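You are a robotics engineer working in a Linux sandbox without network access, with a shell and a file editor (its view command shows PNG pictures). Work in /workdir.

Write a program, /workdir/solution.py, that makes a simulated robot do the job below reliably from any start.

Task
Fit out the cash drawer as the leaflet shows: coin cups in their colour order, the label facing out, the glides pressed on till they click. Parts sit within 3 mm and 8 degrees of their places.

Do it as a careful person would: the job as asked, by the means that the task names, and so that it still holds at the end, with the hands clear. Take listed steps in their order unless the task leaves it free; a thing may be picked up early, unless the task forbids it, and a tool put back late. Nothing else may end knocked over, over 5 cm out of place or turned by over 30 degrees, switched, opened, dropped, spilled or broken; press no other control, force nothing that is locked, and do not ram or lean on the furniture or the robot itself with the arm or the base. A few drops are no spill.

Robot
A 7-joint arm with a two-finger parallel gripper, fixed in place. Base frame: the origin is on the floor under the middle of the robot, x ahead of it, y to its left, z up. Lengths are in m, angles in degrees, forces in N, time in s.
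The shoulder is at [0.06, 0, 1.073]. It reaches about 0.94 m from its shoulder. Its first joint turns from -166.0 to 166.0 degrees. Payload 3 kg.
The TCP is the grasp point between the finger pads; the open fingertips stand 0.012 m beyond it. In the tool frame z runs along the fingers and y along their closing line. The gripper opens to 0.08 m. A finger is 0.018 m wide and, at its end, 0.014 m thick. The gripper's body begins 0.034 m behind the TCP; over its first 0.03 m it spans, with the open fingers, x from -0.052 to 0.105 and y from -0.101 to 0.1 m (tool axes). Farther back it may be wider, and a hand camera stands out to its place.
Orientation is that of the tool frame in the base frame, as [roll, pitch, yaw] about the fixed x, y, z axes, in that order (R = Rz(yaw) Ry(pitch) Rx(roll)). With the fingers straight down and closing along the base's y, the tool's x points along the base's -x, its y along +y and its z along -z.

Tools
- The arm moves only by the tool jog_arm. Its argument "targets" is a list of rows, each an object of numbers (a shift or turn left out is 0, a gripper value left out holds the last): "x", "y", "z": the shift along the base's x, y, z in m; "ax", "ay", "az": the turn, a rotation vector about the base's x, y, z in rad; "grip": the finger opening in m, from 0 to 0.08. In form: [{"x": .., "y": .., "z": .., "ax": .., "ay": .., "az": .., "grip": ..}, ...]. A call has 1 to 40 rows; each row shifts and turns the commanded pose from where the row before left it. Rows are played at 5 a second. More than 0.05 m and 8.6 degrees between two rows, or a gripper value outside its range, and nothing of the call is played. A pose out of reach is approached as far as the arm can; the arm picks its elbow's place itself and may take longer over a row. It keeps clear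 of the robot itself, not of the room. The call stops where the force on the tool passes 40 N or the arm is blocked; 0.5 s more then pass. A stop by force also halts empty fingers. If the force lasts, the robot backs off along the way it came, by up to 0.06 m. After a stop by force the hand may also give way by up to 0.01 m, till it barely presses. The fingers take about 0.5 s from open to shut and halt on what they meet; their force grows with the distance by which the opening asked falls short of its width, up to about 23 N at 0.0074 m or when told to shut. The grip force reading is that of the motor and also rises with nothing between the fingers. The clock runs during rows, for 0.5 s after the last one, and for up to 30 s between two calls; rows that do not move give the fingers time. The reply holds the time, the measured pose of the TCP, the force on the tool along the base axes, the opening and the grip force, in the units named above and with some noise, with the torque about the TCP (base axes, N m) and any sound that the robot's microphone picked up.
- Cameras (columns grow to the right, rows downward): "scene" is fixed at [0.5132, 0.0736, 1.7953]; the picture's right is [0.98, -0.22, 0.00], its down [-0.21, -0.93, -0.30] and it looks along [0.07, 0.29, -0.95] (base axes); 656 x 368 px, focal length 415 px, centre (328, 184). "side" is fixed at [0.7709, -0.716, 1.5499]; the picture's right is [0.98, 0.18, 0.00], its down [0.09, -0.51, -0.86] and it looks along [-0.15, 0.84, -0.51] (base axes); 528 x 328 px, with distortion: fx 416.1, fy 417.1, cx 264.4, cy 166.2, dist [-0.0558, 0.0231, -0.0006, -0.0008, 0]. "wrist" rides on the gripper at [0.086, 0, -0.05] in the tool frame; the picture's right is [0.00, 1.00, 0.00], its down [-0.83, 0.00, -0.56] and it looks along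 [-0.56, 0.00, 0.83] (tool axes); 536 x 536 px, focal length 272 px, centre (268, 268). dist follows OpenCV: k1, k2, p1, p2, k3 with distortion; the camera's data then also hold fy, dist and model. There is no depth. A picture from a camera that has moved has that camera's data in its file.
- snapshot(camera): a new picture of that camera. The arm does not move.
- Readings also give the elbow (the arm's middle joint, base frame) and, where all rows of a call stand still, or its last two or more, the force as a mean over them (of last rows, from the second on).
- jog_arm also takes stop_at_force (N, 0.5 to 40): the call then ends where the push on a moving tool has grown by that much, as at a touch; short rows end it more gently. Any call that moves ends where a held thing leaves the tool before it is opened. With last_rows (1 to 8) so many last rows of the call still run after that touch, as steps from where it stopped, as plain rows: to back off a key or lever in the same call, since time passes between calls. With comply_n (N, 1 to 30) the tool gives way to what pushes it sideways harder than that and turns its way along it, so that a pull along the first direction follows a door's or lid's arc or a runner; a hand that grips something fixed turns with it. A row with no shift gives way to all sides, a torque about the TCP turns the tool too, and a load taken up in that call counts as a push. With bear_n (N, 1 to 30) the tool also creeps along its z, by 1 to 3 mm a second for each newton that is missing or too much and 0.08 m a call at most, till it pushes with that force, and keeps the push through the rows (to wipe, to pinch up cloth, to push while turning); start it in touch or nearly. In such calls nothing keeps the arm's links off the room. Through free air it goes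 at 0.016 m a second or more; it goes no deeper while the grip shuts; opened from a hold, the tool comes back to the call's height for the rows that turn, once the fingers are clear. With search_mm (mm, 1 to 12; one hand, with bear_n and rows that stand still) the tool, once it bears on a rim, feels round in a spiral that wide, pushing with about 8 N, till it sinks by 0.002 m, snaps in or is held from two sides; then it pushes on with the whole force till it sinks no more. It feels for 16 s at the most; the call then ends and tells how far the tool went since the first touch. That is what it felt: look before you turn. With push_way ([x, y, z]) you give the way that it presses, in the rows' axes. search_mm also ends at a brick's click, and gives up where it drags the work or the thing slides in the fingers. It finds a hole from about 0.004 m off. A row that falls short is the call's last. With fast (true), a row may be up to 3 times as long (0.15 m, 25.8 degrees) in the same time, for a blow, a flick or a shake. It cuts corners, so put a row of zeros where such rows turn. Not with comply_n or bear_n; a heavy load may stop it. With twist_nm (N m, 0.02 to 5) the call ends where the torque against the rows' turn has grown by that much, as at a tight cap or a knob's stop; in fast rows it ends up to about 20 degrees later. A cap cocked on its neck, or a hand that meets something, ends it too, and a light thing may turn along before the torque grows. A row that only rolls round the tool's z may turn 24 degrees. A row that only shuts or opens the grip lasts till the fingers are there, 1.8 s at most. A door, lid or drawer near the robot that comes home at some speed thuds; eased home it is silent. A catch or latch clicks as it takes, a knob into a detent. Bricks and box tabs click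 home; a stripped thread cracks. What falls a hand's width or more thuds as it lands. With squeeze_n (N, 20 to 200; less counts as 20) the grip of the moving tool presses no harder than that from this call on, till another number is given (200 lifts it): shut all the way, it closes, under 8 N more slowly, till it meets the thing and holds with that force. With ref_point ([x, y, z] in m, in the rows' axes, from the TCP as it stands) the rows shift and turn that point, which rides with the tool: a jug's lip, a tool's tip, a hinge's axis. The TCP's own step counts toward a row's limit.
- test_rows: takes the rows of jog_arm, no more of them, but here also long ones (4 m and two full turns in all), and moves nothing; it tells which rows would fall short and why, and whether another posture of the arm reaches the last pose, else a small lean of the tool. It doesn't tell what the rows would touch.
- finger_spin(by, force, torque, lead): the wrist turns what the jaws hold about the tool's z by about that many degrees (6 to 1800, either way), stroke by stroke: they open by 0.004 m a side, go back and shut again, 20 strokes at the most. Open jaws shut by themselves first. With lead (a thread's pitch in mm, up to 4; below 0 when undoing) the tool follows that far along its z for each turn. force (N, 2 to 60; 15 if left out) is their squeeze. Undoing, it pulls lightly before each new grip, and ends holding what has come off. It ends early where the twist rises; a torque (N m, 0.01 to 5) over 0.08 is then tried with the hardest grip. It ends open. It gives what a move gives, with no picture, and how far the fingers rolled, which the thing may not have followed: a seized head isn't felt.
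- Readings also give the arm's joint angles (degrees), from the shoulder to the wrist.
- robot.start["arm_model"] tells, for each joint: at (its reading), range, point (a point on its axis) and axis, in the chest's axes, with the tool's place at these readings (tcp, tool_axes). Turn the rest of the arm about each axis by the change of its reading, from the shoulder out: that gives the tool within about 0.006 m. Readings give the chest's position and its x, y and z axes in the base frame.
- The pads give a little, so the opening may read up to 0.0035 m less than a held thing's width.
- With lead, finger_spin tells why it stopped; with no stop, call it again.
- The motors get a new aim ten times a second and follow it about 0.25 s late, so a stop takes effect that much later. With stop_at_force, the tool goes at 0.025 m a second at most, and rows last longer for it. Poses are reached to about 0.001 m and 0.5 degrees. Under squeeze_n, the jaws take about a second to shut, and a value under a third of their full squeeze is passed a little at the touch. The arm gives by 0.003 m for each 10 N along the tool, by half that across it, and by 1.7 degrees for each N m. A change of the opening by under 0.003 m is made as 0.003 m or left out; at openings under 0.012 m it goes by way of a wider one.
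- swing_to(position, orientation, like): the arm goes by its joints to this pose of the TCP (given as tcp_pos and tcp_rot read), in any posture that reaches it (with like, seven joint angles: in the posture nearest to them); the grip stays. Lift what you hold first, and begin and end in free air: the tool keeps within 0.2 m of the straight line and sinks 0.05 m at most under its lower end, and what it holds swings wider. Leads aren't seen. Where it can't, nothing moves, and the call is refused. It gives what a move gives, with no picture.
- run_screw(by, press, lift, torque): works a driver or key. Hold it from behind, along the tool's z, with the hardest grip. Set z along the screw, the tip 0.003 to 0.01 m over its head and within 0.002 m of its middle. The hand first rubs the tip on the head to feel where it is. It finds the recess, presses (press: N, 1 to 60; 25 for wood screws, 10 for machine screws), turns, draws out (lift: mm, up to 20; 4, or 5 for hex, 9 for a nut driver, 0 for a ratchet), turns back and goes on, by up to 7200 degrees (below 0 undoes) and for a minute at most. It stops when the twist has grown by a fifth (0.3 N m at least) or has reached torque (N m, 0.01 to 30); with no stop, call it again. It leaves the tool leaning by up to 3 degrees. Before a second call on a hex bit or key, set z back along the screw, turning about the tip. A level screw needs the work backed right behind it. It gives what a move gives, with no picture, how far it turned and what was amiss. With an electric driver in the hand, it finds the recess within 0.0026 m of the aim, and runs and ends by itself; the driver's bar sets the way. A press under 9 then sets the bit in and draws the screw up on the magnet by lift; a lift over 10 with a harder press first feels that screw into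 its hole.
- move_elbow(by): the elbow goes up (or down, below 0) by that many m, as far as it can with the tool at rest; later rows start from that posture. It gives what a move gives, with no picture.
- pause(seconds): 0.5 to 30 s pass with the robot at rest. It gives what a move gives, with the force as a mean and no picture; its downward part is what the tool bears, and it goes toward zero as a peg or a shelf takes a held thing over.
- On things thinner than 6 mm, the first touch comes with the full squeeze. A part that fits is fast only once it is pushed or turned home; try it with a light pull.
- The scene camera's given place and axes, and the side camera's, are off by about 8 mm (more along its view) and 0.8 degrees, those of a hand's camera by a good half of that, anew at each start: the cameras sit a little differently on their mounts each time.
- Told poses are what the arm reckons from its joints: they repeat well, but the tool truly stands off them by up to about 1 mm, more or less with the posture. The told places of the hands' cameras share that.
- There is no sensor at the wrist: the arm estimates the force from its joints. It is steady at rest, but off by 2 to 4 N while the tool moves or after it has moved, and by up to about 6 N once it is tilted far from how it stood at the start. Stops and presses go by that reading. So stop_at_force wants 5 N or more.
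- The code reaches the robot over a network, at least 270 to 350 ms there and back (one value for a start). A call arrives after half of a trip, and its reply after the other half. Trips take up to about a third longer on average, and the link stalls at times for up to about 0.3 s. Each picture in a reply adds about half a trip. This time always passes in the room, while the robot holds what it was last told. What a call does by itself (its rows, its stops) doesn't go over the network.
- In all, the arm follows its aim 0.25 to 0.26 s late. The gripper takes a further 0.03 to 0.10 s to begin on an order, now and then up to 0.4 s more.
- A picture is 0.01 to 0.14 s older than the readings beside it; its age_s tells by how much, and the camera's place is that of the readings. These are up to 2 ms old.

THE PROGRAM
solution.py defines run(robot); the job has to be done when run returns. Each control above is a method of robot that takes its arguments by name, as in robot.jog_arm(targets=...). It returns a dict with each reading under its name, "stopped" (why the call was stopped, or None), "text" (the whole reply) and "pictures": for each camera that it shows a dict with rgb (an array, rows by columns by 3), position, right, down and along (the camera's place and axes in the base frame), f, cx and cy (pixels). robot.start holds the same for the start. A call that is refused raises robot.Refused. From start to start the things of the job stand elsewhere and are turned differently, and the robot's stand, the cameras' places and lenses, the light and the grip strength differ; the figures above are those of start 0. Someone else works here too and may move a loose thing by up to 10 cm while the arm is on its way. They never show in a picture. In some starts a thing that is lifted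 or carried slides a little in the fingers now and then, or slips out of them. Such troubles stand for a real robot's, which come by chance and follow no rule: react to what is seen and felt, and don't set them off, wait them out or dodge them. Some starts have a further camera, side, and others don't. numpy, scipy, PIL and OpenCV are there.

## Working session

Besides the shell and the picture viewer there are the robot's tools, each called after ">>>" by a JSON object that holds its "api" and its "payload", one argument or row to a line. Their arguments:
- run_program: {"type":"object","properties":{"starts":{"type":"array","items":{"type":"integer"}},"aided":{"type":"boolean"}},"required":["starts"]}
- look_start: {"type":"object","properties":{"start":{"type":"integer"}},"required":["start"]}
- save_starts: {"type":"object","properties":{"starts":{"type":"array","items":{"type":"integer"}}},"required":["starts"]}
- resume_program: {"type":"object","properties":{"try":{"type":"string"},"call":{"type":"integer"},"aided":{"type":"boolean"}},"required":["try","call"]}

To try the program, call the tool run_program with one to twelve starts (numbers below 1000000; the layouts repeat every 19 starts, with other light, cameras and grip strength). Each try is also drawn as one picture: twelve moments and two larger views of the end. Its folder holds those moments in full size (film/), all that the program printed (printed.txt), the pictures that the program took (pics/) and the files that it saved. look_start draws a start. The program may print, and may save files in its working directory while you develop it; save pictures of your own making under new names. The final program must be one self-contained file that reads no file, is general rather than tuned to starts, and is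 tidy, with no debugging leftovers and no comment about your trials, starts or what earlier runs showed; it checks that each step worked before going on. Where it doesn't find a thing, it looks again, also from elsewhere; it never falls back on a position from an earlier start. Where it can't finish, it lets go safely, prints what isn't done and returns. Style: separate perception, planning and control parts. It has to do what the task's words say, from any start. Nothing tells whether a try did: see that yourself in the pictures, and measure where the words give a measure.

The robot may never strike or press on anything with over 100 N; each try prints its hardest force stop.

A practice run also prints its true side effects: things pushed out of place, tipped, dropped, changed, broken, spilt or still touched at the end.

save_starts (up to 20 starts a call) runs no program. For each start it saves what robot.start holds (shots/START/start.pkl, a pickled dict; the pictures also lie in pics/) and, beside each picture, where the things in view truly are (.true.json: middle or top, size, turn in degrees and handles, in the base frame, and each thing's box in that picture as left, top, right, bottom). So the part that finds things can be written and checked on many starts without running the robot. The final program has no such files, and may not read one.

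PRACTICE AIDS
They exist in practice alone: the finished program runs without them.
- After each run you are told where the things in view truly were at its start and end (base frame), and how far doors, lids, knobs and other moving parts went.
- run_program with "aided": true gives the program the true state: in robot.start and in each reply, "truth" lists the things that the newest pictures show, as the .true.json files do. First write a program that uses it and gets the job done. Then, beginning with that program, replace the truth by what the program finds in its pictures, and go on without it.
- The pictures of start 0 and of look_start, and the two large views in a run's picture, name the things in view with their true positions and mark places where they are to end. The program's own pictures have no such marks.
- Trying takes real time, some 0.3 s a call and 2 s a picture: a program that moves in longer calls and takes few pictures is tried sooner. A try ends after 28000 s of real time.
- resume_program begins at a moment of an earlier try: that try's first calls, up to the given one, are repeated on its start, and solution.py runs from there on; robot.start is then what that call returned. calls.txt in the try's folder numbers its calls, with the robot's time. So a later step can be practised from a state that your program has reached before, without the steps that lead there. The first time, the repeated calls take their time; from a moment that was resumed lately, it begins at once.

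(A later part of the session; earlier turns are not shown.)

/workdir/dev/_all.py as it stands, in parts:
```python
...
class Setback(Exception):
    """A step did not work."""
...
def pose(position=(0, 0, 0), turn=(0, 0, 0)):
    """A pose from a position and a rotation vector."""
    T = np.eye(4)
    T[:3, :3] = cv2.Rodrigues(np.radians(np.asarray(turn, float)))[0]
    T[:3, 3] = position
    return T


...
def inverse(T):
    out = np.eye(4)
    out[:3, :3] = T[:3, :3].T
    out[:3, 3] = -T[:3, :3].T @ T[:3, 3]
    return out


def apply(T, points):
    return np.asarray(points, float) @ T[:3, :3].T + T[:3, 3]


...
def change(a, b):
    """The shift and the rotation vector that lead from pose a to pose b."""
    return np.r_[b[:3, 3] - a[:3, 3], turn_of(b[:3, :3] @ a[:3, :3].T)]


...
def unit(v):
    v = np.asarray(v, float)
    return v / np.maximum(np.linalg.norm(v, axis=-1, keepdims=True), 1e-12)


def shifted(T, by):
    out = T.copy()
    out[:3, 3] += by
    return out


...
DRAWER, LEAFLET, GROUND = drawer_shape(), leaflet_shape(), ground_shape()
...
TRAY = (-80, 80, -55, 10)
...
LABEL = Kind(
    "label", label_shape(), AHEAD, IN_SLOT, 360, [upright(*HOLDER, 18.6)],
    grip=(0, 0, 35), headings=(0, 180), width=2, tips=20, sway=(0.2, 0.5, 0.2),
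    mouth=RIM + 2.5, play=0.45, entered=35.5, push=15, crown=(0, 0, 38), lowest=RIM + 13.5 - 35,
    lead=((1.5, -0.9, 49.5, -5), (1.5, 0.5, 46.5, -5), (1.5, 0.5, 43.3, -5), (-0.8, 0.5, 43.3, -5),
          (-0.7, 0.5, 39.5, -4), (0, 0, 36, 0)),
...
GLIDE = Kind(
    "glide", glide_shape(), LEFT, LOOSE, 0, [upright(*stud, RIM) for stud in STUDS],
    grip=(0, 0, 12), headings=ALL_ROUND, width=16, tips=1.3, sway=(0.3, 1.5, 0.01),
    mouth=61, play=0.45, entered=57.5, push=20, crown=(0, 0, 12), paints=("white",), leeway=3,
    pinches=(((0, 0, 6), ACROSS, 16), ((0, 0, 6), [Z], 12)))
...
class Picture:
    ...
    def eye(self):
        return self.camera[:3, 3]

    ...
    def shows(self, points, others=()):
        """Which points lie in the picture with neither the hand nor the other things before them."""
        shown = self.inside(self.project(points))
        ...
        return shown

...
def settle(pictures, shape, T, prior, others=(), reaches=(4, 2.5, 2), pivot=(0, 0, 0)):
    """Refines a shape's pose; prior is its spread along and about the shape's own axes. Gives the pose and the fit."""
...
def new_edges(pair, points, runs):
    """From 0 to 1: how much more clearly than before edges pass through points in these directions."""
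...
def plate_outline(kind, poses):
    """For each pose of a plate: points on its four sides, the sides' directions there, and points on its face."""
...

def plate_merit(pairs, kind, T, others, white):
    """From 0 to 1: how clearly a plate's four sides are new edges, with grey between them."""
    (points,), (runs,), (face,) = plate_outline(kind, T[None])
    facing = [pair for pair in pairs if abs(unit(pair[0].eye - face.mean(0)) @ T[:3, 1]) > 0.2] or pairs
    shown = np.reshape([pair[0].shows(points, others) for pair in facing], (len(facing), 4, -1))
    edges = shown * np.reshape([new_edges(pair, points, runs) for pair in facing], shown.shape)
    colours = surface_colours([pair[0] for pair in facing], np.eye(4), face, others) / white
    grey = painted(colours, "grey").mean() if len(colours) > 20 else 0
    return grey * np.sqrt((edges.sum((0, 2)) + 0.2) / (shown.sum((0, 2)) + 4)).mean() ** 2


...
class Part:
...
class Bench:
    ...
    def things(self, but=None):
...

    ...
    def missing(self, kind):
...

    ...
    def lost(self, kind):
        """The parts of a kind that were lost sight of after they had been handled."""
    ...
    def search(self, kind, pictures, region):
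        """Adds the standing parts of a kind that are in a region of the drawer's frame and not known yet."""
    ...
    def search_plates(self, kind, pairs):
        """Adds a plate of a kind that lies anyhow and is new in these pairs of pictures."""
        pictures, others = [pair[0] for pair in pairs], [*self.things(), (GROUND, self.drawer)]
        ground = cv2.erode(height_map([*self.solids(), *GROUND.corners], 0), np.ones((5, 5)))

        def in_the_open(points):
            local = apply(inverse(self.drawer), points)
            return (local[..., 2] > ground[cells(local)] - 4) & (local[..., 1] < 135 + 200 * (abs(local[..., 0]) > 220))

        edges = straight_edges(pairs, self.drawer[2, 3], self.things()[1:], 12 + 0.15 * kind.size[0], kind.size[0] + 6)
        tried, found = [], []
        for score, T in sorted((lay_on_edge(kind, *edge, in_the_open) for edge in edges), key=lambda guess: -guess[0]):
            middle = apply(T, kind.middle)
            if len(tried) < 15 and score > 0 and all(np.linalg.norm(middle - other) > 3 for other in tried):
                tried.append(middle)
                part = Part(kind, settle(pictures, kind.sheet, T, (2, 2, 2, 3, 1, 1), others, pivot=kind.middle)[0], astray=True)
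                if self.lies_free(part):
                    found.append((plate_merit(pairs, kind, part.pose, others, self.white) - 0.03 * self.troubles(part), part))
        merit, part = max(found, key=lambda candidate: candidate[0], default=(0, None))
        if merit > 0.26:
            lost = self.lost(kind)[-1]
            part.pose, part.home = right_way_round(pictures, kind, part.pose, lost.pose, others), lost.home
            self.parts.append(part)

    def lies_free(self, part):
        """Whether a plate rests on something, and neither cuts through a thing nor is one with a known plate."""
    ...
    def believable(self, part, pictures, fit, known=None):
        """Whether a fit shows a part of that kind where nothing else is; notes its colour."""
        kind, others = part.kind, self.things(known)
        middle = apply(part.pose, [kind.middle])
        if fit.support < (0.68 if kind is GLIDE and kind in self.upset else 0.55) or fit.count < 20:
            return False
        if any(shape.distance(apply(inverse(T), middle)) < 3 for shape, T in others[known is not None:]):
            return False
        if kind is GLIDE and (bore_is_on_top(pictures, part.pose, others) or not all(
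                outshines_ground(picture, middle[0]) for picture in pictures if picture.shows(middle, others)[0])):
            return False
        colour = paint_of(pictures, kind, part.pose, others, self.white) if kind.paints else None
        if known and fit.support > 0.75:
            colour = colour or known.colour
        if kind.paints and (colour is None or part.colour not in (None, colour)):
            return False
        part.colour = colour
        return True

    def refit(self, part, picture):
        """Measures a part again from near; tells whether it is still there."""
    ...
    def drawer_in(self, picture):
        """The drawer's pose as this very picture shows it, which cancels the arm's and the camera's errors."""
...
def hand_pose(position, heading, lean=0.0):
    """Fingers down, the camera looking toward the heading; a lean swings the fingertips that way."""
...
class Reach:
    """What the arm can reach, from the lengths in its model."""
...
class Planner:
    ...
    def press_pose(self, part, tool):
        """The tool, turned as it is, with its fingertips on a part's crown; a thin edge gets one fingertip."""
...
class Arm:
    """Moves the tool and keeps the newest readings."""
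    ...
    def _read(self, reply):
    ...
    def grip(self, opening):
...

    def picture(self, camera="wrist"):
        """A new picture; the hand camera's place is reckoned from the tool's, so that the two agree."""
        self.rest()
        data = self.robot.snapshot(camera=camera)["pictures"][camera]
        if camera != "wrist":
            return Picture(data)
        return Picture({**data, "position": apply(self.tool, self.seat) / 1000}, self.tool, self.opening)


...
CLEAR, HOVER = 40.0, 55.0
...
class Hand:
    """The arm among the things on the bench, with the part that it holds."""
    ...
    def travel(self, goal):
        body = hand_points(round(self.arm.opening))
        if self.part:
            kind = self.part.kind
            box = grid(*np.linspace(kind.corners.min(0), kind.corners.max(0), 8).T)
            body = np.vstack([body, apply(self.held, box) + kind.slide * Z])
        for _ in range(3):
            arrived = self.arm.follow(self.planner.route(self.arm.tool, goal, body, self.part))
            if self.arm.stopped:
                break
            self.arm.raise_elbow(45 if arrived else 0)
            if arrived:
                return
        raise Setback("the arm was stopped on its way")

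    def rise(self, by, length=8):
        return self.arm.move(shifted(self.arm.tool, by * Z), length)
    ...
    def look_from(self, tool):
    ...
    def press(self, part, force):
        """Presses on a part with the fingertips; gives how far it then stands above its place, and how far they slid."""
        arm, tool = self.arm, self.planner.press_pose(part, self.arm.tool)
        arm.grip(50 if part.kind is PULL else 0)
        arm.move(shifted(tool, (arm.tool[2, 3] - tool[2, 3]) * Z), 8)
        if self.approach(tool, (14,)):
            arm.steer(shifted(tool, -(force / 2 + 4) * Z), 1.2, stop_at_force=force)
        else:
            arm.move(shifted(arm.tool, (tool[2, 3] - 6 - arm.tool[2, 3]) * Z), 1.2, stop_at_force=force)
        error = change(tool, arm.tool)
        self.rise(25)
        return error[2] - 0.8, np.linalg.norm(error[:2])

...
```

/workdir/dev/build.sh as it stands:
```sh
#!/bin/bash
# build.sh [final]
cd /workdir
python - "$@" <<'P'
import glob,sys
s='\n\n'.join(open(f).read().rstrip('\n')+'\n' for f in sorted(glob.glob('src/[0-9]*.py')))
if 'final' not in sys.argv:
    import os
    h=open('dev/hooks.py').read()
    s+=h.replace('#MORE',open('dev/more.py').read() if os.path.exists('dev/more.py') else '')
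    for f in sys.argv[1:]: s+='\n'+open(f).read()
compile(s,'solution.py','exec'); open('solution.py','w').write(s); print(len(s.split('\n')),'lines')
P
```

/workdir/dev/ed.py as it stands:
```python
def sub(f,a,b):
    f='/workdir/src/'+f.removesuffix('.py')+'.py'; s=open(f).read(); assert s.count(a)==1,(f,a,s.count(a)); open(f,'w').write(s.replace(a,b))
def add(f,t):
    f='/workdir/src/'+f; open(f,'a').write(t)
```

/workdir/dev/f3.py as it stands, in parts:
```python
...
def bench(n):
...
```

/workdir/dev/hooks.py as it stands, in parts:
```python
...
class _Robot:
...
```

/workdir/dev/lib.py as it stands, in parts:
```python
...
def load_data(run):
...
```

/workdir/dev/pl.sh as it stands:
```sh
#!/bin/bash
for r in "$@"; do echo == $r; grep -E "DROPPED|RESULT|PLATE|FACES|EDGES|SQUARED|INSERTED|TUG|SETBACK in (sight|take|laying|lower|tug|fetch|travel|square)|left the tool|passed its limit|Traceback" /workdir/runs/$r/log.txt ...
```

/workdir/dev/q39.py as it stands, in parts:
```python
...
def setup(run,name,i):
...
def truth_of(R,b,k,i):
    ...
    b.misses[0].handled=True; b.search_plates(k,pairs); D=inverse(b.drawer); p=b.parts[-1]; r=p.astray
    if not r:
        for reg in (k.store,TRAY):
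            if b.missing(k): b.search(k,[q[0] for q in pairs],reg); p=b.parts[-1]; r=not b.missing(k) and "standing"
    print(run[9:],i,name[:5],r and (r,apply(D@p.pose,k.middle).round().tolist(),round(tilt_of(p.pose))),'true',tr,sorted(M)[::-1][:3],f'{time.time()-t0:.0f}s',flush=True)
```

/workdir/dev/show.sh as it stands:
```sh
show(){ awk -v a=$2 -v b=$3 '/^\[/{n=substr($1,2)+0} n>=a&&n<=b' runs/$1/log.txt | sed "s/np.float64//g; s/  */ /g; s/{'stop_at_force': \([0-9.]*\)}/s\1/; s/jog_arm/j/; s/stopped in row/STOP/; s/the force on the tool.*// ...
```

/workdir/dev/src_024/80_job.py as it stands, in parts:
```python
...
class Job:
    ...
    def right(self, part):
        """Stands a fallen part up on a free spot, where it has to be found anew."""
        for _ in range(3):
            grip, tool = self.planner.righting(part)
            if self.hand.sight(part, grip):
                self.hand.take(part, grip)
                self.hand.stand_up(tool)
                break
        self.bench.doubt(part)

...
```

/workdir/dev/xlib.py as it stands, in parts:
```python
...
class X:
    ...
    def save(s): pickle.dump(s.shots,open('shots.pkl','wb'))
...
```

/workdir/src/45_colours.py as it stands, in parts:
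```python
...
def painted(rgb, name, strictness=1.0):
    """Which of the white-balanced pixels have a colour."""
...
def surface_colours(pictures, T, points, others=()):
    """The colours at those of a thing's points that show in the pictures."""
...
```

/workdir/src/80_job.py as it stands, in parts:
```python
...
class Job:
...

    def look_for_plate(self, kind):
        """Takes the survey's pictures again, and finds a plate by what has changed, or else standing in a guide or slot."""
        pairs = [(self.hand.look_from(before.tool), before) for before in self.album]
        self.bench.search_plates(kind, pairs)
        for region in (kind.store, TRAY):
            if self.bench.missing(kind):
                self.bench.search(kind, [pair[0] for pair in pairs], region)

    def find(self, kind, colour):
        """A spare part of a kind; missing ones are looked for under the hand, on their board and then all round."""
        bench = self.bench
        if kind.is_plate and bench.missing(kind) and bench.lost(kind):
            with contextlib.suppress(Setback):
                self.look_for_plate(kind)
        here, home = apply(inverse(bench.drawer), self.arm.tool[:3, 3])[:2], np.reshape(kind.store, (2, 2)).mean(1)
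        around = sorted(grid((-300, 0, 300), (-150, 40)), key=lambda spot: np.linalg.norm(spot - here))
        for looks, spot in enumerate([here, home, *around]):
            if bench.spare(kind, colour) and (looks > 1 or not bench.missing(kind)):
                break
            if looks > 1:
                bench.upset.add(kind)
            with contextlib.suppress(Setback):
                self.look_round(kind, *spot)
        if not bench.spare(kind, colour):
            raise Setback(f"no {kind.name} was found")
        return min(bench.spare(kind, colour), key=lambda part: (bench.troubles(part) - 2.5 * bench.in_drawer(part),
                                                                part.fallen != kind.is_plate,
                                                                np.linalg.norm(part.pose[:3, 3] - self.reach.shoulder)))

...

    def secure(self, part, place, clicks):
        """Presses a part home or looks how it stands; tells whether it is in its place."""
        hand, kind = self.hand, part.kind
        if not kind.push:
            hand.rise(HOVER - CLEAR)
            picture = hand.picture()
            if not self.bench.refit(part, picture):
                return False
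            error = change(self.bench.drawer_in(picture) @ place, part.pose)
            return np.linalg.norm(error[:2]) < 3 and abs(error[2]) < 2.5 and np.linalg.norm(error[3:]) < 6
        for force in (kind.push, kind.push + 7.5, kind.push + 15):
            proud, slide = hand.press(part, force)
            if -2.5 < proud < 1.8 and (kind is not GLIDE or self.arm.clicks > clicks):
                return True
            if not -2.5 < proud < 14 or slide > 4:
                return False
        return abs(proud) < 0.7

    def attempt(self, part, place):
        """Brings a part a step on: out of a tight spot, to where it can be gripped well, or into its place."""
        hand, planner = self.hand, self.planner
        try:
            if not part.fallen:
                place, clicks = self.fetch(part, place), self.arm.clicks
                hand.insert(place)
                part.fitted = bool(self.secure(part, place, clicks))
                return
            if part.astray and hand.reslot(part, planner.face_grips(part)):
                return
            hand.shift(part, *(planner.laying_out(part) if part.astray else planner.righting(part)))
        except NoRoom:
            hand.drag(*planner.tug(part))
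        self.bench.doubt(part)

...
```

```bash
cd /workdir; W=120 dev/pl.sh 035_start80 035_start81 035_start82 035_start83 | uniq; grep -B6 -A2 "at 92 N (" runs/035_start83/log.txt | cut -c1-220
```

```text
== 035_start80
 DROPPED label [-96 -141 108] row 6 of 7
 PLATE label pics 15 [-94. -153. 2] x [1  -0.04 -0.01] z [0.04 1  -0.02] e-t [-0.2 0.19 0.06] tilt 90 [0.56 0.52 0.27]
 FACES 0
 EDGES at [0 -10 19] w 50.0 tilt 0 to [305 -252 12]
 PLATE label pics 24 [305. -248. 3] x [-1  -0.04 -0.07] z [0.04 -1  -0.06] e-t [-0.64 0.51 1.48] tilt 90 [0.59 0.59 0.43
 FACES 15
 SQUARED [0.05 0.21 0.1 0.3 -0.07 -0 ] tcp [0.44 0 39.16]
 INSERTED label [0.94 0.16 2 -0.04 -0.04 -0.07]
 INSERTED label [-0.39 0.39 12.26 0.21 0.09 -0.16]
RESULT ok label True 151
 DROPPED L [-78 -48 110] row 17 of 22
 PLATE L pics 38 [-74. -67. 44] x [0.81 0.53 -0.23] z [0.58 -0.78 0.25] e-t [-1.55 -0.5 0.18] tilt 78 [0.53 0.53 0.53]
 FACES 10
 SQUARED [0.03 0.17 -1.99 0.3 -0.05 -0 ] tcp [-103.16 -0 31.81]
 INSERTED L [-0.43 -0.19 -0.02 0.1 -0.1 -0.06]
 INSERTED L [0.01 0.4 -0.01 0.2 0.1 0.06]
RESULT ok L True 90
 DROPPED X [-177 -61 111] row 5 of 12
 PLATE X pics 51 False [0.1 0.1 0.08]
  fetch the X cant be gripped where it is
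  tug the X cant be gripped where it stands
 PLATE X pics 63 False [0.23 0.08 0.05]
  fetch the X cant be gripped where it is
  tug the X cant be gripped where it stands
 PLATE X pics 75 False [0.08 0.06 0.05]
 INSERTED X [0.13 0.14 0.11 -0.2 0 -0.04]
RESULT ok X True 179
 DROPPED X [-120 -49 111] row 12 of 23
 PLATE X pics 90 [-112. -11. 39] x [0.08 0.94 -0.33] z [1  -0.08 0.03] e-t [-0.42 0.01 -0.78] tilt 88 [0.49 0.22 0.19]
 FACES 0
 EDGES at [-59 10 22] w 44.0 tilt 19 to [231 -252 12]
 PLATE X pics 99 [291. -250. 3] x [1. 0. -0] z [0  -1  -0.06] e-t [-0.07 0.16 1.09] tilt 90 [0.52 0.52 0.51]
 FACES 48
 SQUARED [-0 -0.07 -0.89 -0.1 0 -0 ] tcp [0.43 0 41.62]
 INSERTED X [0.43 -0.19 -0.1 0 0 -0.06]
  fetch the X cant be gripped where it is
  tug the X cant be gripped where it stands
 PLATE X pics 110 False [0.08 0.07 0.06]
  fetch the X cant be gripped where it is
  tug the X cant be gripped where it stands
 PLATE X pics 122 False [0.12 0.08 0.07]
  fetch the X cant be gripped where it is
  tug the X cant be gripped where it stands
 PLATE X pics 134 False [0.1 0.08 0.07]
  fetch the X cant be gripped where it is
  tug the X cant be gripped where it stands
 PLATE X pics 146 False [0.12 0.06 0.06]
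  fetch the X cant be gripped where it is
  tug the X cant be gripped where it stands
 PLATE X pics 158 False [0.07 0.06 0.05]
  fetch the X cant be gripped where it is
  tug the X cant be gripped where it stands
 PLATE X pics 170 False [0.09 0.07 0.01]
 INSERTED X [0.13 -0.45 0.5 -0.1 -0.1 0.06]
RESULT ok X True 448
== 035_start81
 DROPPED label [-92 -124 109] row 7 of 7
 PLATE label pics 15 [-94. -155. 1] x [1  -0.01 0.03] z [-0.01 -1  0 ] e-t [-0.14 0.46 -0.11] tilt 90 [0.59 0.42 0.24]
 FACES 0
 EDGES at [-0 10 19] w 50.0 tilt 0 to [305 -252 12]
 PLATE label pics 24 [305. -250. 1] x [1  0.01 0.01] z [0.01 -1  -0.05] e-t [0.34 -0.29 -0.15] tilt 90 [0.61 0.6 0.47]
 FACES 40
 SQUARED [-0.01 -0.21 -3.16 -0.3 0.01 -0 ] tcp [0.6 -0 40.34]
 INSERTED label [0.19 -0.98 -0.29 0.44 -0.02 0.14]
 INSERTED label [0.46 -0.58 13.11 -0.26 -0.24 -0.1 ]
RESULT ok label True 239
 DROPPED L [-117 -49 110] row 15 of 22
 PLATE L pics 39 [-110. -62. 49] x [0.75 0.6  -0.27] z [0.6 -0.8 -0.1] e-t [-0.34 0.29 0.71] tilt 98 [0.52 0.51 0.5]
 FACES 2
 SQUARED [0.03 -0.05 -2.64 -0.1 -0.06 0 ] tcp [-102.94 0 29.67]
 INSERTED L [0.02 -0.64 -0.46 0.1 0.2 -0.22]
  travel the arm was stopped on its way
  sight the arm was stopped on its way
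  fetch the arm was stopped on its way
  travel the arm was stopped on its way
RESULT LOST L True no L was found 135
== 035_start82
 DROPPED label [-105 -177 108] row 4 of 7
 PLATE label pics 15 [-108. -151. 2] x [0.99 -0.14 -0 ] z [0.14 0.99 0.03] e-t [-0.48 0.97 0.42] tilt 90 [0.55 0.33 0.22
 FACES 0
 EDGES at [0 -10 19] w 50.0 tilt 0 to [305 -252 12]
 PLATE label pics 24 [303. -254. 2] x [-1  -0.02 0 ] z [0.02 -1  -0.06] e-t [0.33 0.45 0.64] tilt 90 [0.49 0.38 0.33]
 FACES 24
 SQUARED [0.12 -0.06 1.23 -0.1 -0.2 0 ] tcp [-0.22 0 33.86]
 INSERTED label [0.98 0.36 1.9 -0.04 -0.01 -0.19]
 INSERTED label [-0.69 -0.09 12.8 -0.03 0.29 -0.11]
RESULT ok label True 181
 DROPPED L [-20 -47 110] row 20 of 22
 PLATE L pics 39 [-23. -62. 36] x [-0.98 -0.09 0.2 ] z [0.1  -0.99 0.04] e-t [-0.4 0.93 0.75] tilt 89 [0.5 0.5 0.5]
 FACES 0
 EDGES at [85 -11 22] w 44.0 tilt 0 to [197 -252 13]
 PLATE L pics 48 [283. -249. 2] x [-1. 0. 0] z [-0  -1  -0.05] e-t [2.03 0.22 0.16] tilt 90 [0.47 0.47 0.47]
 FACES 48
 SQUARED [-0.05 0.07 -0.52 0.1 0.07 0 ] tcp [0 -0 42.27]
 INSERTED L [-0.1 -0.22 0 -0.1 0 -0.18]
 INSERTED L [0.48 -0.73 0.44 -0.1 0 -0.07]
RESULT ok L True 142
 DROPPED X [-212 -75 66] row 1 of 12
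 PLATE X pics 62 False [0.03 0.01 0.0]
 INSERTED X [0.46 -0.06 0.44 0.1 -0.1 -0.27]
RESULT ok X True 66
 DROPPED X [-292 -75 79] row 2 of 24
 PLATE X pics 74 False [0.11 0.09 0.09]
 INSERTED X [0.42 -0.16 0.6 -0.1 -0.1 0.03]
RESULT ok X True 68
== 035_start83
 DROPPED label [-110 -195 76] row 1 of 7
 PLATE label pics 15 False [0.0 0.0 0.0]
 INSERTED label [-0.32 0.42 12.65 0.21 0.47 0.06]
[114] jog_arm 23 {stop_at_force: 15} [-93.38 -116.29 77.72] F [-3.2 1.2 5.6] op 0.0 stops so far: 1 the hardest at 92 N 
RESULT ok label True 78
 DROPPED L [-333 -53 78] row 1 of 21
 PLATE L pics 27 [-313. -51. 26] x [0  -1  0.01] z [0.93 0.01 0.37] e-t [-0.27 1.52 0.26] tilt 70 [0.27 0.16 0.16]
 FACES 0
  laying_out the fallen L cant be gripped where it lies
 TUG L [-313 -51 49] [8 13 0]
[169] jog_arm 12 {stop_at_force: 8.0} [-312.27 -50.87 41.42] F [-0.7 -0.2 1.2] op 0.0 stops so far: 2 the hardest at 92 
[170] jog_arm 8 {bear_n: 8.0 stop_at_force: 16.0} [-312.27 -50.87 41.92] F [0.2 -0.2 1.1] op 0.0 stops so far: 3 the har
 PLATE L pics 36 False [0.25 0.21 0.08]
RESULT LOST L True no L was found 167
  INSERTED label [-0.32  0.42 12.65  0.21  0.47  0.06]
[109] jog_arm 1  [ -92.18 -123.29   66.72] F [-2.8, -0.6, 0.5] op 0.0149 
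[110] jog_arm 5  [ -92.18 -124.    106.52] F [-2.8, -0.5, 0.5] op 0.0149 
[111] jog_arm 1  [ -92.25 -123.93  106.42] F [-2.8, -0.6, 0.6] op 0.0 
[112] jog_arm 1  [ -92.46 -116.93  106.32] F [-3.4, -1.3, 0.2] op 0.0 
[113] jog_arm 5 {'stop_at_force': 8.0} [ -92.46 -116.79   83.72] F [-2.2, -0.2, 1.7] op 0.0 
[114] jog_arm 23 {'stop_at_force': 15} [ -93.38 -116.29   77.72] F [-3.2, 1.2, 5.6] op 0.0 stops so far: 1, the hardest at 92 N | stopped in row 14: the force on the tool passed its limit at 92 N (the readings are from a
[115] jog_arm 4  [ -92.25 -116.86   94.52] F [-3.9, -1.2, 0.3] op 0.0 stops so far: 1, the hardest at 92 N
  PRESSED label 15 [8.29 1.66]
```

```bash
cd /workdir && source dev/show.sh; grep -n "" runs/035_start83/log.txt | sed -n '/\[96\]/,/RESULT ok label/p' | cut -d: -f2- | cut -c1-210; grep -h -B4 "PRESSED label" runs/03[01]_*/log.txt runs/035_start8[012]/log.txt | grep "stop_at_force': \(15\|22\|30\)" | cut -c1-150 | sed 's/jog_arm//; s/stop_at_force//; s/the force on the tool//'
```

```text
[96] jog_arm 5 {'stop_at_force': 8.0} [-109.96 -194.07   55.62] F [-2.7, 0.6, -0.7] op 0.0149 
[97] jog_arm 5 {'stop_at_force': 8.0} [-110.17 -194.56   46.12] F [-0.3, -0.7, -0.2] op 0.0149 
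[98] jog_arm 5 {'stop_at_force': 8.0} [-109.96 -194.92   40.52] F [-2.8, -0.6, 1.4] op 0.0149 
[99] jog_arm 1  [-110.1  -194.92   40.42] F [-2.7, -0.5, 1.3] op 0.002 
[100] jog_arm 5  [-109.75 -195.41   60.32] F [-2.5, -0.8, -0.4] op 0.002 
  TAKEN label None [-109.85 -194.88    5.05   -0.     -0.     -0.05] heading 180 lean 0 [0.25 0.   0.38 0.   0.1  0.  ]
[101] jog_arm 7  [ -92.18 -123.29  109.02] F [-1.8, -2.2, -0.4] op 0.002 
[103] pic 25 t=203.2 q=[17.5, 9.1, 28.9, 148.3, -10.5, 24.1, -79.1]
  in_hand [ 0.02 -0.01  0.    0.01 -0.03 -0.02] [(np.float64(0.84), 42)] est-true [ 0.4  -0.02  0.72] tilt 0
  drawer_in [0.02 0.17 0.03] [ 0.05  0.06 -0.03] 0.86 309
[104] jog_arm 5 {'stop_at_force': 8.0} [ -93.38 -124.07   97.12] F [-0.4, 0.7, -0.3] op 0.002 
[105] jog_arm 5 {'stop_at_force': 8.0} [ -94.44 -124.71   92.72] F [-2.2, -0.2, 0.9] op 0.002 
[106] jog_arm 3 {'stop_at_force': 8.0} [ -93.88 -124.56   92.92] F [-3.6, -1.0, -0.7] op 0.002 
[107] jog_arm 29 {'stop_at_force': 12.0} [ -92.25 -123.22   71.82] F [0.0, -1.1, -0.5] op 0.002 
[108] jog_arm 4 {'stop_at_force': 8.0} [ -92.18 -123.29   66.62] F [-2.6, -0.7, 0.3] op 0.002 
  INSERTED label [-0.32  0.42 12.65  0.21  0.47  0.06]
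[109] jog_arm 1  [ -92.18 -123.29   66.72] F [-2.8, -0.6, 0.5] op 0.0149 
[110] jog_arm 5  [ -92.18 -124.    106.52] F [-2.8, -0.5, 0.5] op 0.0149 
[111] jog_arm 1  [ -92.25 -123.93  106.42] F [-2.8, -0.6, 0.6] op 0.0 
[112] jog_arm 1  [ -92.46 -116.93  106.32] F [-3.4, -1.3, 0.2] op 0.0 
[113] jog_arm 5 {'stop_at_force': 8.0} [ -92.46 -116.79   83.72] F [-2.2, -0.2, 1.7] op 0.0 
[114] jog_arm 23 {'stop_at_force': 15} [ -93.38 -116.29   77.72] F [-3.2, 1.2, 5.6] op 0.0 stops so far: 1, the hardest at 92 N | stopped in row 14: the force on the tool passed its limit at 92 N (the readings 
[115] jog_arm 4  [ -92.25 -116.86   94.52] F [-3.9, -1.2, 0.3] op 0.0 stops so far: 1, the hardest at 92 N
  PRESSED label 15 [8.29 1.66]
[116] jog_arm 1  [ -92.11 -116.72   94.62] F [-3.8, -1.3, 0.3] op 0.0 stops so far: 1, the hardest at 92 N
[117] jog_arm 5 {'stop_at_force': 8.0} [ -92.39 -117.     82.62] F [-3.3, -2.8, -0.2] op 0.0 stops so far: 1, the hardest at 92 N
[118] jog_arm 25 {'stop_at_force': 22.5} [ -92.11 -116.72   68.92] F [-3.4, -0.9, 6.0] op 0.0 stops so far: 1, the hardest at 92 N | stopped in row 19: the force on the tool changed by as much as was asked; the
[119] jog_arm 4  [ -91.54 -117.42   92.72] F [-1.6, -2.1, 0.5] op 0.0 stops so far: 1, the hardest at 92 N
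  PRESSED label 22.5 [-0.49  0.73]
  SECURE label True [-0.01  0.2   0.    0.    0.   -0.  ]
RESULT ok label True 78
[446]  22 {'': 15} [ -92.37 -116.19   69.75] F [0.5, 0.0, 2.1] op 0.0 stopped in row 19:  changed by as much 
[487]  22 {'': 15} [ -92.62 -117.33   69.06] F [-2.9, -0.6, 5.1] op 0.0 stopped in row 18:  changed by as muc
[419]  22 {'': 15} [ -92.12 -117.52   69.46] F [-2.3, -1.5, 2.8] op 0.0 stopped in row 17:  changed by as muc
[346]  21 {'': 15} [ -92.53 -117.36   70.26] F [0.1, -0.7, 4.5] op 0.0 stopped in row 16:  changed by as much
[372]  22 {'': 15} [ -91.63 -117.71   70.65] F [-1.8, 1.4, -1.9] op 0.0 stops so far: 1, the hardest at 53 N | stopped in row 12: 
[352]  22 {'': 15} [ -91.58 -116.6    69.49] F [-3.9, 2.2, 11.7] op 0.0 stopped in row 17:  changed by as muc
[347]  22 {'': 15} [ -91.85 -117.57   69.64] F [0.3, -3.6, 7.4] op 0.0 stopped in row 16:  changed by as much
[350]  21 {'': 15} [ -92.16 -116.77   68.4 ] F [-0.7, 0.5, 1.9] op 0.0 stopped in row 18:  changed by as much
[344]  22 {'': 15} [ -91.57 -117.7    69.71] F [0.3, -0.3, 3.4] op 0.0 stopped in row 19:  changed by as much
[361]  22 {'': 15} [ -91.36 -116.18   69.18] F [-0.3, 2.9, 2.3] op 0.0 stopped in row 19:  changed by as much
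[349]  22 {'': 15} [ -92.54 -116.2    69.7 ] F [1.5, 6.9, 7.6] op 0.0 stopped in row 18:  changed by as much 
[190]  21 {'': 15} [ -92.88 -117.38   69.59] F [-0.3, -0.5, 0.7] op 0.0 stopped in row 17:  changed by as muc
[280]  22 {'': 15} [ -92.47 -116.     69.4 ] F [1.1, -0.7, 4.6] op 0.0 stopped in row 20:  changed by as much
[219]  22 {'': 15} [ -92.23 -115.91   69.81] F [0.2, -0.7, 3.9] op 0.0 stopped in row 19:  changed by as much
```

```bash
cd /workdir && for f in runs/02[4-9]_*/log.txt runs/03*/log.txt; do awk -v f=$(basename $(dirname $f)) '/TAKEN|TUG|PRESSED|RIGHTING|EDGES|FACES/{last=$1" "$2" "$3} /passed its limit/{match($0,/limit at [0-9]+/); s=substr($0,RSTART+9,RLENGTH-9); match($0,/row [0-9]+/); r=substr($0,RSTART,RLENGTH); match($0,/\{[^}]*\}/); o=substr($0,RSTART,RLENGTH); match($0,/op [0-9.]+/); op=substr($0,RSTART,RLENGTH); print f,s"N",$3,r,o,op,"after",last}' $f; done | sed 's/stop_at_force/saf/; s/_start/:/' | awk '{k=$2+0; if (k>=41 || 1) print}' | sort -t' ' -k2 -n -r | head -50
```

```text
033:75 118N 18 row 6 {'bear_n': 8.0} op 0.0 after TUG label [
035:83 92N 23 row 14 {'saf': 15} op 0.0 after TAKEN label None
033:72 60N 15 row 13  op 0.002 after TAKEN cross divider
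030:65 53N 22 row 12 {'saf': 15} op 0.0 after TAKEN label None
026:13 41N 5 row 2 {'bear_n': 8.0} op 0.0001 after TUG lock [
035:83 40N 8 row 2 {'bear_n': 8.0, 'saf': 16.0} op 0.0 after TUG long divider
035:83 40N 12 row 12 {'saf': 8.0} op 0.0 after TUG long divider
034:76 40N 1 row 1  op 0.0149 after FACES 18 
033:74 40N 12 row 9 {'saf': 8.0} op 0.0 after TUG label [
027:43 40N 22 row 13 {'saf': 15} op 0.0 after TAKEN label None
024:14 40N 23 row 23 {'saf': 8.0} op 0.0034 after TAKEN lock brass
```

```bash
cd /workdir && grep -n "" runs/035_start81/log.txt | grep -A14 "INSERTED long" | cut -d: -f2- | cut -c1-260 | head -24; cd dev; python v.py 035_start83 4 300 -o 32:0,60,536,536 33:0,60,536,536 41:0,60,536,536 42:0,60,536,536 >/dev/null; cp ../view/a.png ../view/b.png; python v.py 035_start80 4 300 51:0,130,300,430 56:236,100,536,400 57:100,236,400,536 59:236,60,536,360 > /dev/null; python - <<'EOF'
from PIL import Image
a,b=Image.open('/workdir/view/a.png'),Image.open('/workdir/view/b.png'); c=Image.new('RGB',(max(a.width,b.width),a.height+b.height)); c.paste(a,(0,0)); c.paste(b,(0,a.height)); c.save('/workdir/view/a.png')
EOF
```

```text
  INSERTED long divider [ 0.02 -0.64 -0.46  0.1   0.2  -0.22]
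[347] jog_arm 1  [-331.88 -155.88   34.6 ] F [0.5, -0.3, 0.8] op 0.015 
[348] jog_arm 5  [-331.59 -155.6    73.5 ] F [-0.2, -0.3, -0.7] op 0.015 
  SET DOWN [-332.04  -52.78    5.03   -0.      0.     90.01]
[349] jog_arm 5  [-331.82 -129.79   91.6 ] F [-0.1, 0.4, 1.2] op 0.015 out of reach, approached as far as the arm can: row 3 (row 3: joint 5, 6 at its end (1 is at the shoulder); short by 0.005 m and 2.0 degrees)
[350] move_elbow 0 {'by': 0.15} [-331.54 -129.64   91.4 ] F [-0.4, 0.5, 1.1] op 0.015 out of reach, approached as far as the arm can: row 1
[351] jog_arm 3  [-331.54 -129.79   92.5 ] F [-0.1, 0.4, 1.6] op 0.015 out of reach, approached as far as the arm can: row 2 (row 2: joint 5, 6 at its end (1 is at the shoulder); short by 0.019 m and 7.0 degrees)
[352] move_elbow 0 {'by': 0.15} [-331.54 -129.79   92.4 ] F [0.0, 0.5, 1.7] op 0.015 out of reach, approached as far as the arm can: row 1
[353] jog_arm 3  [-330.55 -128.8    92.5 ] F [0.0, -0.4, 1.2] op 0.015 out of reach, approached as far as the arm can: row 2 (row 2: joint 5, 6 at its end (1 is at the shoulder); short by 0.019 m and 7.0 degrees)
[354] move_elbow 0 {'by': 0.15} [-330.48 -128.87   92.5 ] F [0.1, -0.3, 1.3] op 0.015 out of reach, approached as far as the arm can: row 1
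  SETBACK in travel the arm was stopped on its way
  SETBACK in sight the arm was stopped on its way
  SETBACK in fetch the arm was stopped on its way
[355] jog_arm 3  [-329.84 -130.49  102.1 ] F [0.4, -0.6, 1.0] op 0.015 out of reach, approached as far as the arm can: row 3 (row 3: joint 5, 6 at its end (1 is at the shoulder); short by 0.008 m and 1.0 degrees)
[356] jog_arm 9  [-274.48 -124.87  121.8 ] F [0.9, 0.3, 0.7] op 0.015 out of reach, approached as far as the arm can: row 2 (row 2: joint 5, 6 at its end (1 is at the shoulder); short by 0.02 m and 1.0 degrees)
```

View /workdir/view/a.png

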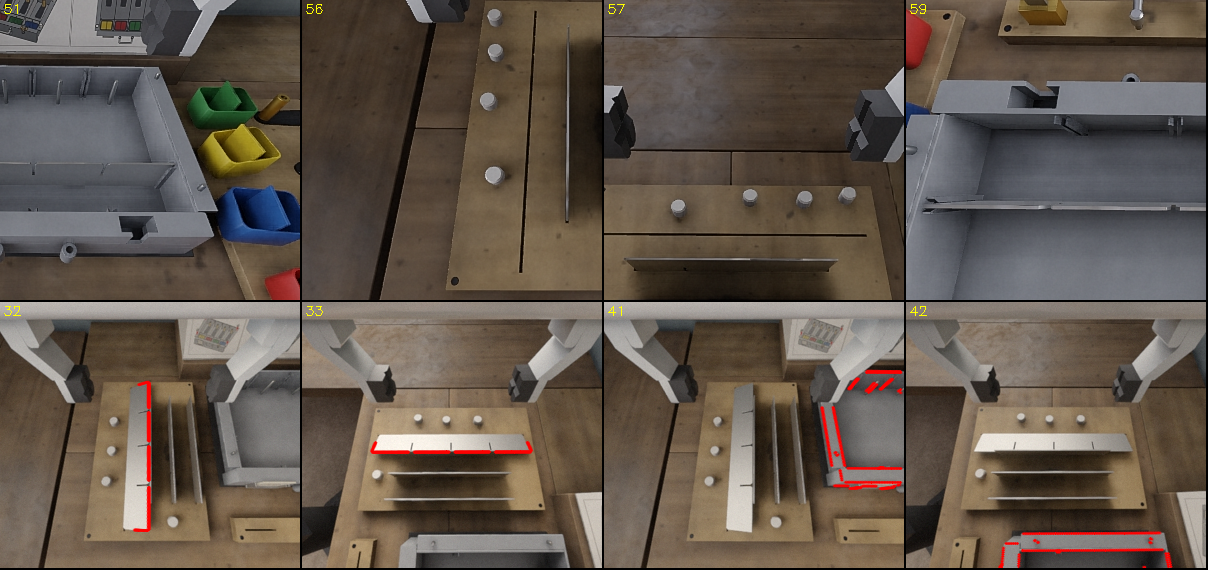

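```bash
cd /workdir && grep "pic " runs/035_start81/log.txt | tail -4 | cut -c1-100; grep -n "def painted" -A22 src/45_colours.py; cd dev; cat > q40.py <<'EOF'
from q39 import *
np.set_printoptions(precision=2,suppress=True)
def lying(c,roll,yaw=90): return pose(c)@pose(turn=(0,0,yaw))@pose(turn=(roll,0,0))@pose((0,0,-22))
for run,name,i,roll in (('035_start83','long divider',36,None),('035_start80','cross divider',51,None)):
    R,P,b,pl,k,pairs=setup(run,name,i); D=inverse(b.drawer); c,t=truth_of(R,b,k,i)[0]; print(c,t)
    others=[*b.things(),(GROUND,b.drawer)]; pics=[p[0] for p in pairs]
    T=max((settle(pics,k.sheet,b.drawer@lying(c,r),(2,2,2,3,1,1),others,pivot=k.middle)[0] for r in (t,-t)),key=lambda T:plate_merit(pairs,k,T,others,b.white))
    print('true merit',plate_merit(pairs,k,T,others,b.white),b.lies_free(Part(k,T)),apply(D@T,k.middle),(D@T)[:3,2])
    (points,),(runs,),(face,)=plate_outline(k,T[None])
    for pr in pairs:
        s=pr[0].shows(points,others)
        if s.any(): print(round(abs(unit(pr[0].eye-face.mean(0))@T[:3,1]),2),s.reshape(4,-1).sum(1),(new_edges(pr,points,runs)*s).reshape(4,-1).sum(1))
    c=surface_colours(pics,np.eye(4),face,others)/b.white; print(len(c),painted(c,'grey').mean(),np.percentile(c,[10,50,90],axis=0).round())
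EOF
python q40.py; python v.py 035_start80 3 400 51:236,130,536,430 56:0,100,300,400 57:100,0,400,300 > /dev/null
```

```text
[322] pic 45 t=629.2 q=[53.7, 7.2, 19.7, 127.2, -19.7, 55.0, -49.1]
[325] pic 46 t=633.9 q=[32.2, 6.2, 9.4, 140.6, 24.3, 36.4, -113.8]
[328] pic 47 t=639.8 q=[33.0, -8.0, 2.0, 167.4, -0.1, 6.0, -179.6]
[343] pic 48 t=694.9 q=[77.6, 24.8, 16.3, 124.7, 138.8, -27.0, -96.6]
11:def painted(rgb, name, strictness=1.0):
12-    """Which of the white-balanced pixels have a colour."""
13-    hsv = cv2.cvtColor((rgb / 255).astype(np.float32).reshape(-1, 1, 3), cv2.COLOR_RGB2HSV).reshape(rgb.shape)
14-    low, high = np.reshape(PAINTS[name], (3, 2)).T
15-    if name == "brass":    # where it mirrors the wood it is deeper and redder
16-        hsv[..., 0] += 6 * ((hsv[..., 1] > 0.75) & (hsv[..., 0] < low[0]))
17-    hsv[..., 0] = low[0] + (hsv[..., 0] - low[0]) % 360
18-    return ((hsv >= low * (1, strictness, 1)) & (hsv <= high)).all(-1)
19-
20-
21-def surface_colours(pictures, T, points, others=()):
22-    """The colours at those of a thing's points that show in the pictures."""
23-    points = apply(T, points)
24-    return np.vstack([p.colours(points)[p.shows(points, others)] for p in pictures])
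25-
26-
27-def paint_of(pictures, kind, T, others, white):
28-    """Which of its kind's colours a part's main body shows at this pose, or None."""
29-    core = kind.middle + grid(*[span(0.3, 0.15)] * 3) * np.ptp(kind.shape.corners[0], axis=0)
30-    colours = surface_colours(pictures, T, core, others) / white
31-    share, name = max((painted(colours, name).mean(), name) for name in kind.paints) if len(colours) else (0, None)
32-    return name if share > 0.3 else None
33-
[-313.0, -53.0, 26.0] 70
true merit 0.27839818793471555 True [-312.72  -51.68   26.51] [0.93 0.   0.37]
0.31 [2 1 0 9] [0.   0.34 0.   1.76]
0.1 [0 1 0 9] [0.   0.17 0.   1.57]
0.83 [9 2 9 9] [0.06 0.97 5.46 1.38]
0.73 [9 2 9 9] [4.8  1.17 5.1  1.76]
0.05 [1 2 0 9] [0.2  0.87 0.   1.45]
54 1.0 [[120. 120. 118.]
 [179. 176. 174.]
 [226. 223. 221.]]
[-173.0, -32.0, 7.0] 75
true merit 0.20027556406361519 False [-173.08  -31.15    5.48] [0.97 0.   0.26]
0.59 [2 0 9 0] [0.95 0.   5.42 0.  ]
0.39 [2 0 9 0] [0.55 0.   6.06 0.  ]
0.9 [0 0 9 6] [0.   0.   5.38 3.83]
0.98 [9 0 9 6] [0.23 0.   6.98 4.71]
43 0.7441860465116279 [[ 56.  53.  51.]
 [ 99.  90.  71.]
 [135. 130. 121.]]
```

```bash
cd /workdir/dev && sed -n 1,10p ../src/45_colours.py && cat > e1.py <<'EOF'
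from ed import *
sub('70_arm','''    def picture(self, camera="wrist"):''','''    def swing(self, goal, bearing):
        """Goes by the joints to a pose that faces along the bearing, with the elbow up and the wrist straight."""
        turn = Rotation.from_matrix(goal[:3, :3]).as_euler("xyz", degrees=True)
        with contextlib.suppress(self.robot.Refused):
            self._read(self.robot.swing_to(position=(goal[:3, 3] / 1000).tolist(), orientation=turn.tolist(),
                                           like=[bearing, 0, 0, 130, 0, 50, 0]))

    def picture(self, camera="wrist"):''')
sub('75_hand','''        for _ in range(3):
            arrived =''','''        for tries in range(3):
            arrived =''')
sub('75_hand','''                return
        raise Setback("the arm was stopped on its way")
''','''                return
            if tries:
                self.untangle()
        raise Setback("the arm was stopped on its way")

    def untangle(self):
        """Swings the arm back into its usual posture, high over the drawer's front."""
        above = apply(self.bench.drawer, (0, -150, 260))
        for _ in range(10):
            if self.arm.tool[2, 3] > above[2] - 50:
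                bearing = self.planner.reach.bearing(above)
                return self.arm.swing(hand_pose(above, bearing), bearing)
            self.rise(40, 40)
''')
# label: nudged, not loaded
sub('75_hand','''        """Presses on a part with the fingertips; gives how far it then stands above its place, and how far they slid."""
        arm, tool = self.arm, self.planner.press_pose(part, self.arm.tool)
''','''        """Presses on a part with the fingertips; gives how far it then stands above its place, and how far they slid.

        The label only slides in, so they stop just short of loading it.
        """
        arm, tool = self.arm, self.planner.press_pose(part, self.arm.tool)
        beyond = -1.5 if part.kind is LABEL else force / 2 + 4
''')
sub('75_hand','shifted(tool, -(force / 2 + 4) * Z)','shifted(tool, -beyond * Z)')
sub('75_hand','(tool[2, 3] - 6 - arm.tool[2, 3]) * Z','(tool[2, 3] - min(6, beyond) - arm.tool[2, 3]) * Z')
old=open('/workdir/src/80_job.py').read()
a=old.index('    def secure('); b=old.index('    def attempt(')
sub('80_job',old[a:b],'''    def seems_home(self, part, place):
        """Looks at a part from above; tells whether it is in its place."""
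        self.hand.rise(self.bench.drawer[2, 3] + place[2, 3] + part.kind.grip[2] + HOVER - self.arm.tool[2, 3])
        picture = self.hand.picture()
        if not self.bench.refit(part, picture):
            return False
        error = change(self.bench.drawer_in(picture) @ place, part.pose)
        return np.linalg.norm(error[:2]) < 3 and abs(error[2]) < 2.5 and np.linalg.norm(error[3:]) < 6

    def press_home(self, part, clicks):
        """Presses a part, harder each time; tells whether it went home, a glide with a click."""
        kind = part.kind
        for force in (kind.push, kind.push + 7.5, kind.push + 15):
            proud, slide = self.hand.press(part, force)
            if -2.5 < proud < 1.8 and (kind is not GLIDE or self.arm.clicks > clicks):
                return True
            if not -2.5 < proud < 14 or slide > 4:
                return False
        return abs(proud) < 0.7

    def secure(self, part, place, clicks):
        """Brings a part home and checks that by touch; by sight if it is never pressed against a stop."""
        kind = part.kind
        if kind.push and not self.press_home(part, clicks):
            return False
        return self.seems_home(part, place) if kind is LABEL or not kind.push else True

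''')
sub('25_kinds','entered=35.5, push=15,','entered=35.5, push=10,')
sub('48_plates','''def plate_merit(''','''def greyness(pictures, kind, T, others, white):
    """The share of a plate's face that shows grey or white."""
    colours = surface_colours(pictures, np.eye(4), plate_outline(kind, T[None])[2][0], others) / white
    return painted(colours, "grey").mean() if len(colours) > 20 else 0


def plate_merit(''')
sub('48_plates','''    colours = surface_colours([pair[0] for pair in facing], np.eye(4), face, others) / white
    grey = painted(colours, "grey").mean() if len(colours) > 20 else 0
''','''    grey = greyness([pair[0] for pair in facing], kind, T, others, white)
''')
sub('50_bench','''        if merit > 0.26:
''','''        for region in (kind.store, TRAY):
            if merit < 0.26 and self.missing(kind):
                self.search(kind, pictures, region)
        if merit > 0.18 and self.missing(kind):
''')
sub('50_bench','''that lies anyhow and is new in these pairs of pictures."""''','''that is new in these pairs of pictures, lying anyhow or standing in a slot or guide."""''')
sub('50_bench','''        if kind is GLIDE and (bore_is''','''        if kind.is_plate and not known and self.lost(kind) and greyness(pictures, kind, part.pose, others, self.white) < 0.5:
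            return False
        if kind is GLIDE and (bore_is''')
old=open('/workdir/src/80_job.py').read()
a=old.index('    def look_for_plate('); b=old.index('    def find(')
sub('80_job',old[a:b],'''    def look_for_plate(self, kind):
        """Takes the survey's pictures again, and finds a plate by what has changed."""
        self.bench.search_plates(kind, [(self.hand.look_from(before.tool), before) for before in self.album])

''')
EOF
python e1.py; python - <<'EOF'
s=open('q39.py').read()
a=s.index('    if not r:\n'); b=s.index('    print(run[9:]')
s=s[:a]+'    r=r or not b.missing(k) and "standing"\n'+s[b:]
open('q39.py','w').write(s)
EOF
cd ..; dev/build.sh; cd dev; python q39.py 035 80:51 80:63 83:36 82:62 82:74 83:15; python q39.py 034 77:15 79:129
```

```text
# ----------------------------------------------------------------------------
# Perception: colours, and the leaflet
# ----------------------------------------------------------------------------

# For each colour: its ranges of hue, saturation and brightness.
PAINTS = {"red": (335, 378, 0.35, 1, 0.03, 2), "yellow": (38, 70, 0.38, 1, 0.03, 2), "green": (80, 170, 0.22, 1, 0.03, 2),
          "blue": (195, 255, 0.28, 1, 0.03, 2), "brass": (33, 52, 0.48, 1, 0.1, 2), "white": (0, 361, 0, 0.22, 0.35, 2),
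          "black": (0, 361, 0, 0.3, 0, 0.25), "grey": (0, 361, 0, 0.25, 0.08, 2)}


2455 lines
80 51 cross False true [([-173.0, -32.0, 7.0], 75)] [0.1, 0.1, 0.08] 29s
80 63 cross (True, [-171.0, -31.0, 5.0], 94) true [([-173.0, -32.0, 7.0], 75)] [0.23, 0.08, 0.05] 30s
82 62 cross ('standing', [-213.0, -56.0, 27.0], 0) true [([-212.0, -56.0, 27.0], 0)] [0.03, 0.01, 0.0] 19s
82 74 cross False true [([-293.0, -56.0, 27.0], 4)] [0.11, 0.09, 0.09] 25s
83 15 label False true [([-110.0, -195.0, 24.0], 0)] [0.05, 0.0, 0.0] 8s
83 36 long  (True, [-310.0, -51.0, 29.0], 75) true [([-313.0, -53.0, 26.0], 70)] [0.25, 0.2, 0.09] 30s
77 15 label ('standing', [-103.0, -167.0, 19.0], 0) true [([-104.0, -167.0, 19.0], 0)] [0.1, 0.09, 0.07] 8s
79 129 cross ('standing', [-72.0, 4.0, 27.0], 0) true [([-72.0, -0.0, 28.0], 0)] [0.17, 0.17, 0.16] 36s
```

```bash
cd /workdir/dev && cat > e1.py <<'EOF'
from ed import *
sub('50_bench','''        if kind.is_plate and not known and self.lost(kind) and greyness(pictures, kind, part.pose, others, self.white) < 0.5:
            return False
''','')
sub('48_plates','''def greyness(pictures, kind, T, others, white):
    """The share of a plate's face that shows grey or white."""
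    colours = surface_colours(pictures, np.eye(4), plate_outline(kind, T[None])[2][0], others) / white
    return painted(colours, "grey").mean() if len(colours) > 20 else 0


''','')
sub('48_plates','''    grey = greyness([pair[0] for pair in facing], kind, T, others, white)
''','''    colours = surface_colours([pair[0] for pair in facing], np.eye(4), face, others) / white
    grey = painted(colours, "grey").mean() if len(colours) > 20 else 0
''')
EOF
python e1.py; cat > x_swing.py <<'EOF'
import pickle
def run(robot):
    arm=Arm.__new__(Arm); arm.robot=_Robot(robot); arm.clicks=0; arm._read(robot.start); print(arm.joints,arm.tool[:3,3])
    class B: drawer=np.array(DRAWER_POSE)
    class P: bench=B; reach=Reach.__new__(Reach)
    P.reach.shoulder=np.array([60.,0,1073]); h=Hand(arm,P); h.untangle(); print(arm.joints,arm.tool[:3,3],apply(inverse(B.drawer),arm.tool[:3,3]))
EOF
python - <<'EOF'
from lib import *
R=load_data('035_start81'); s=open('x_swing.py').read(); open('x_swing.py','w').write(f"DRAWER_POSE={R['drawer'].tolist()}\n"+s)
EOF
cd ..; dev/build.sh dev/x_swing.py; grep -n "move_elbow" runs/035_start81/calls.txt | head -8 | cut -c1-100
```

```text
2456 lines
27:27 51.2 s move_elbow
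31:31 57.9 s move_elbow
35:35 65.1 s move_elbow
39:39 70.7 s move_elbow
44:44 104.3 s move_elbow
58:58 126.7 s move_elbow
60:60 132.0 s move_elbow
64:64 137.2 s move_elbow
```

```bash
cd /workdir && sed -n '343,356p' runs/035_start81/calls.txt | cut -c1-80; grep -c "test" runs/035_start81/log.txt; grep -c test_rows runs/035_start81/calls.txt
```

```text
343 695.3 s snapshot
344 698.4 s jog_arm
345 700.2 s jog_arm
346 703.3 s jog_arm
347 705.0 s jog_arm
348 706.8 s jog_arm
349 708.4 s jog_arm
350 709.6 s move_elbow
351 710.9 s jog_arm
352 712.0 s move_elbow
353 713.3 s jog_arm
354 714.5 s move_elbow
355 716.0 s jog_arm
356 717.2 s jog_arm
2
2
```

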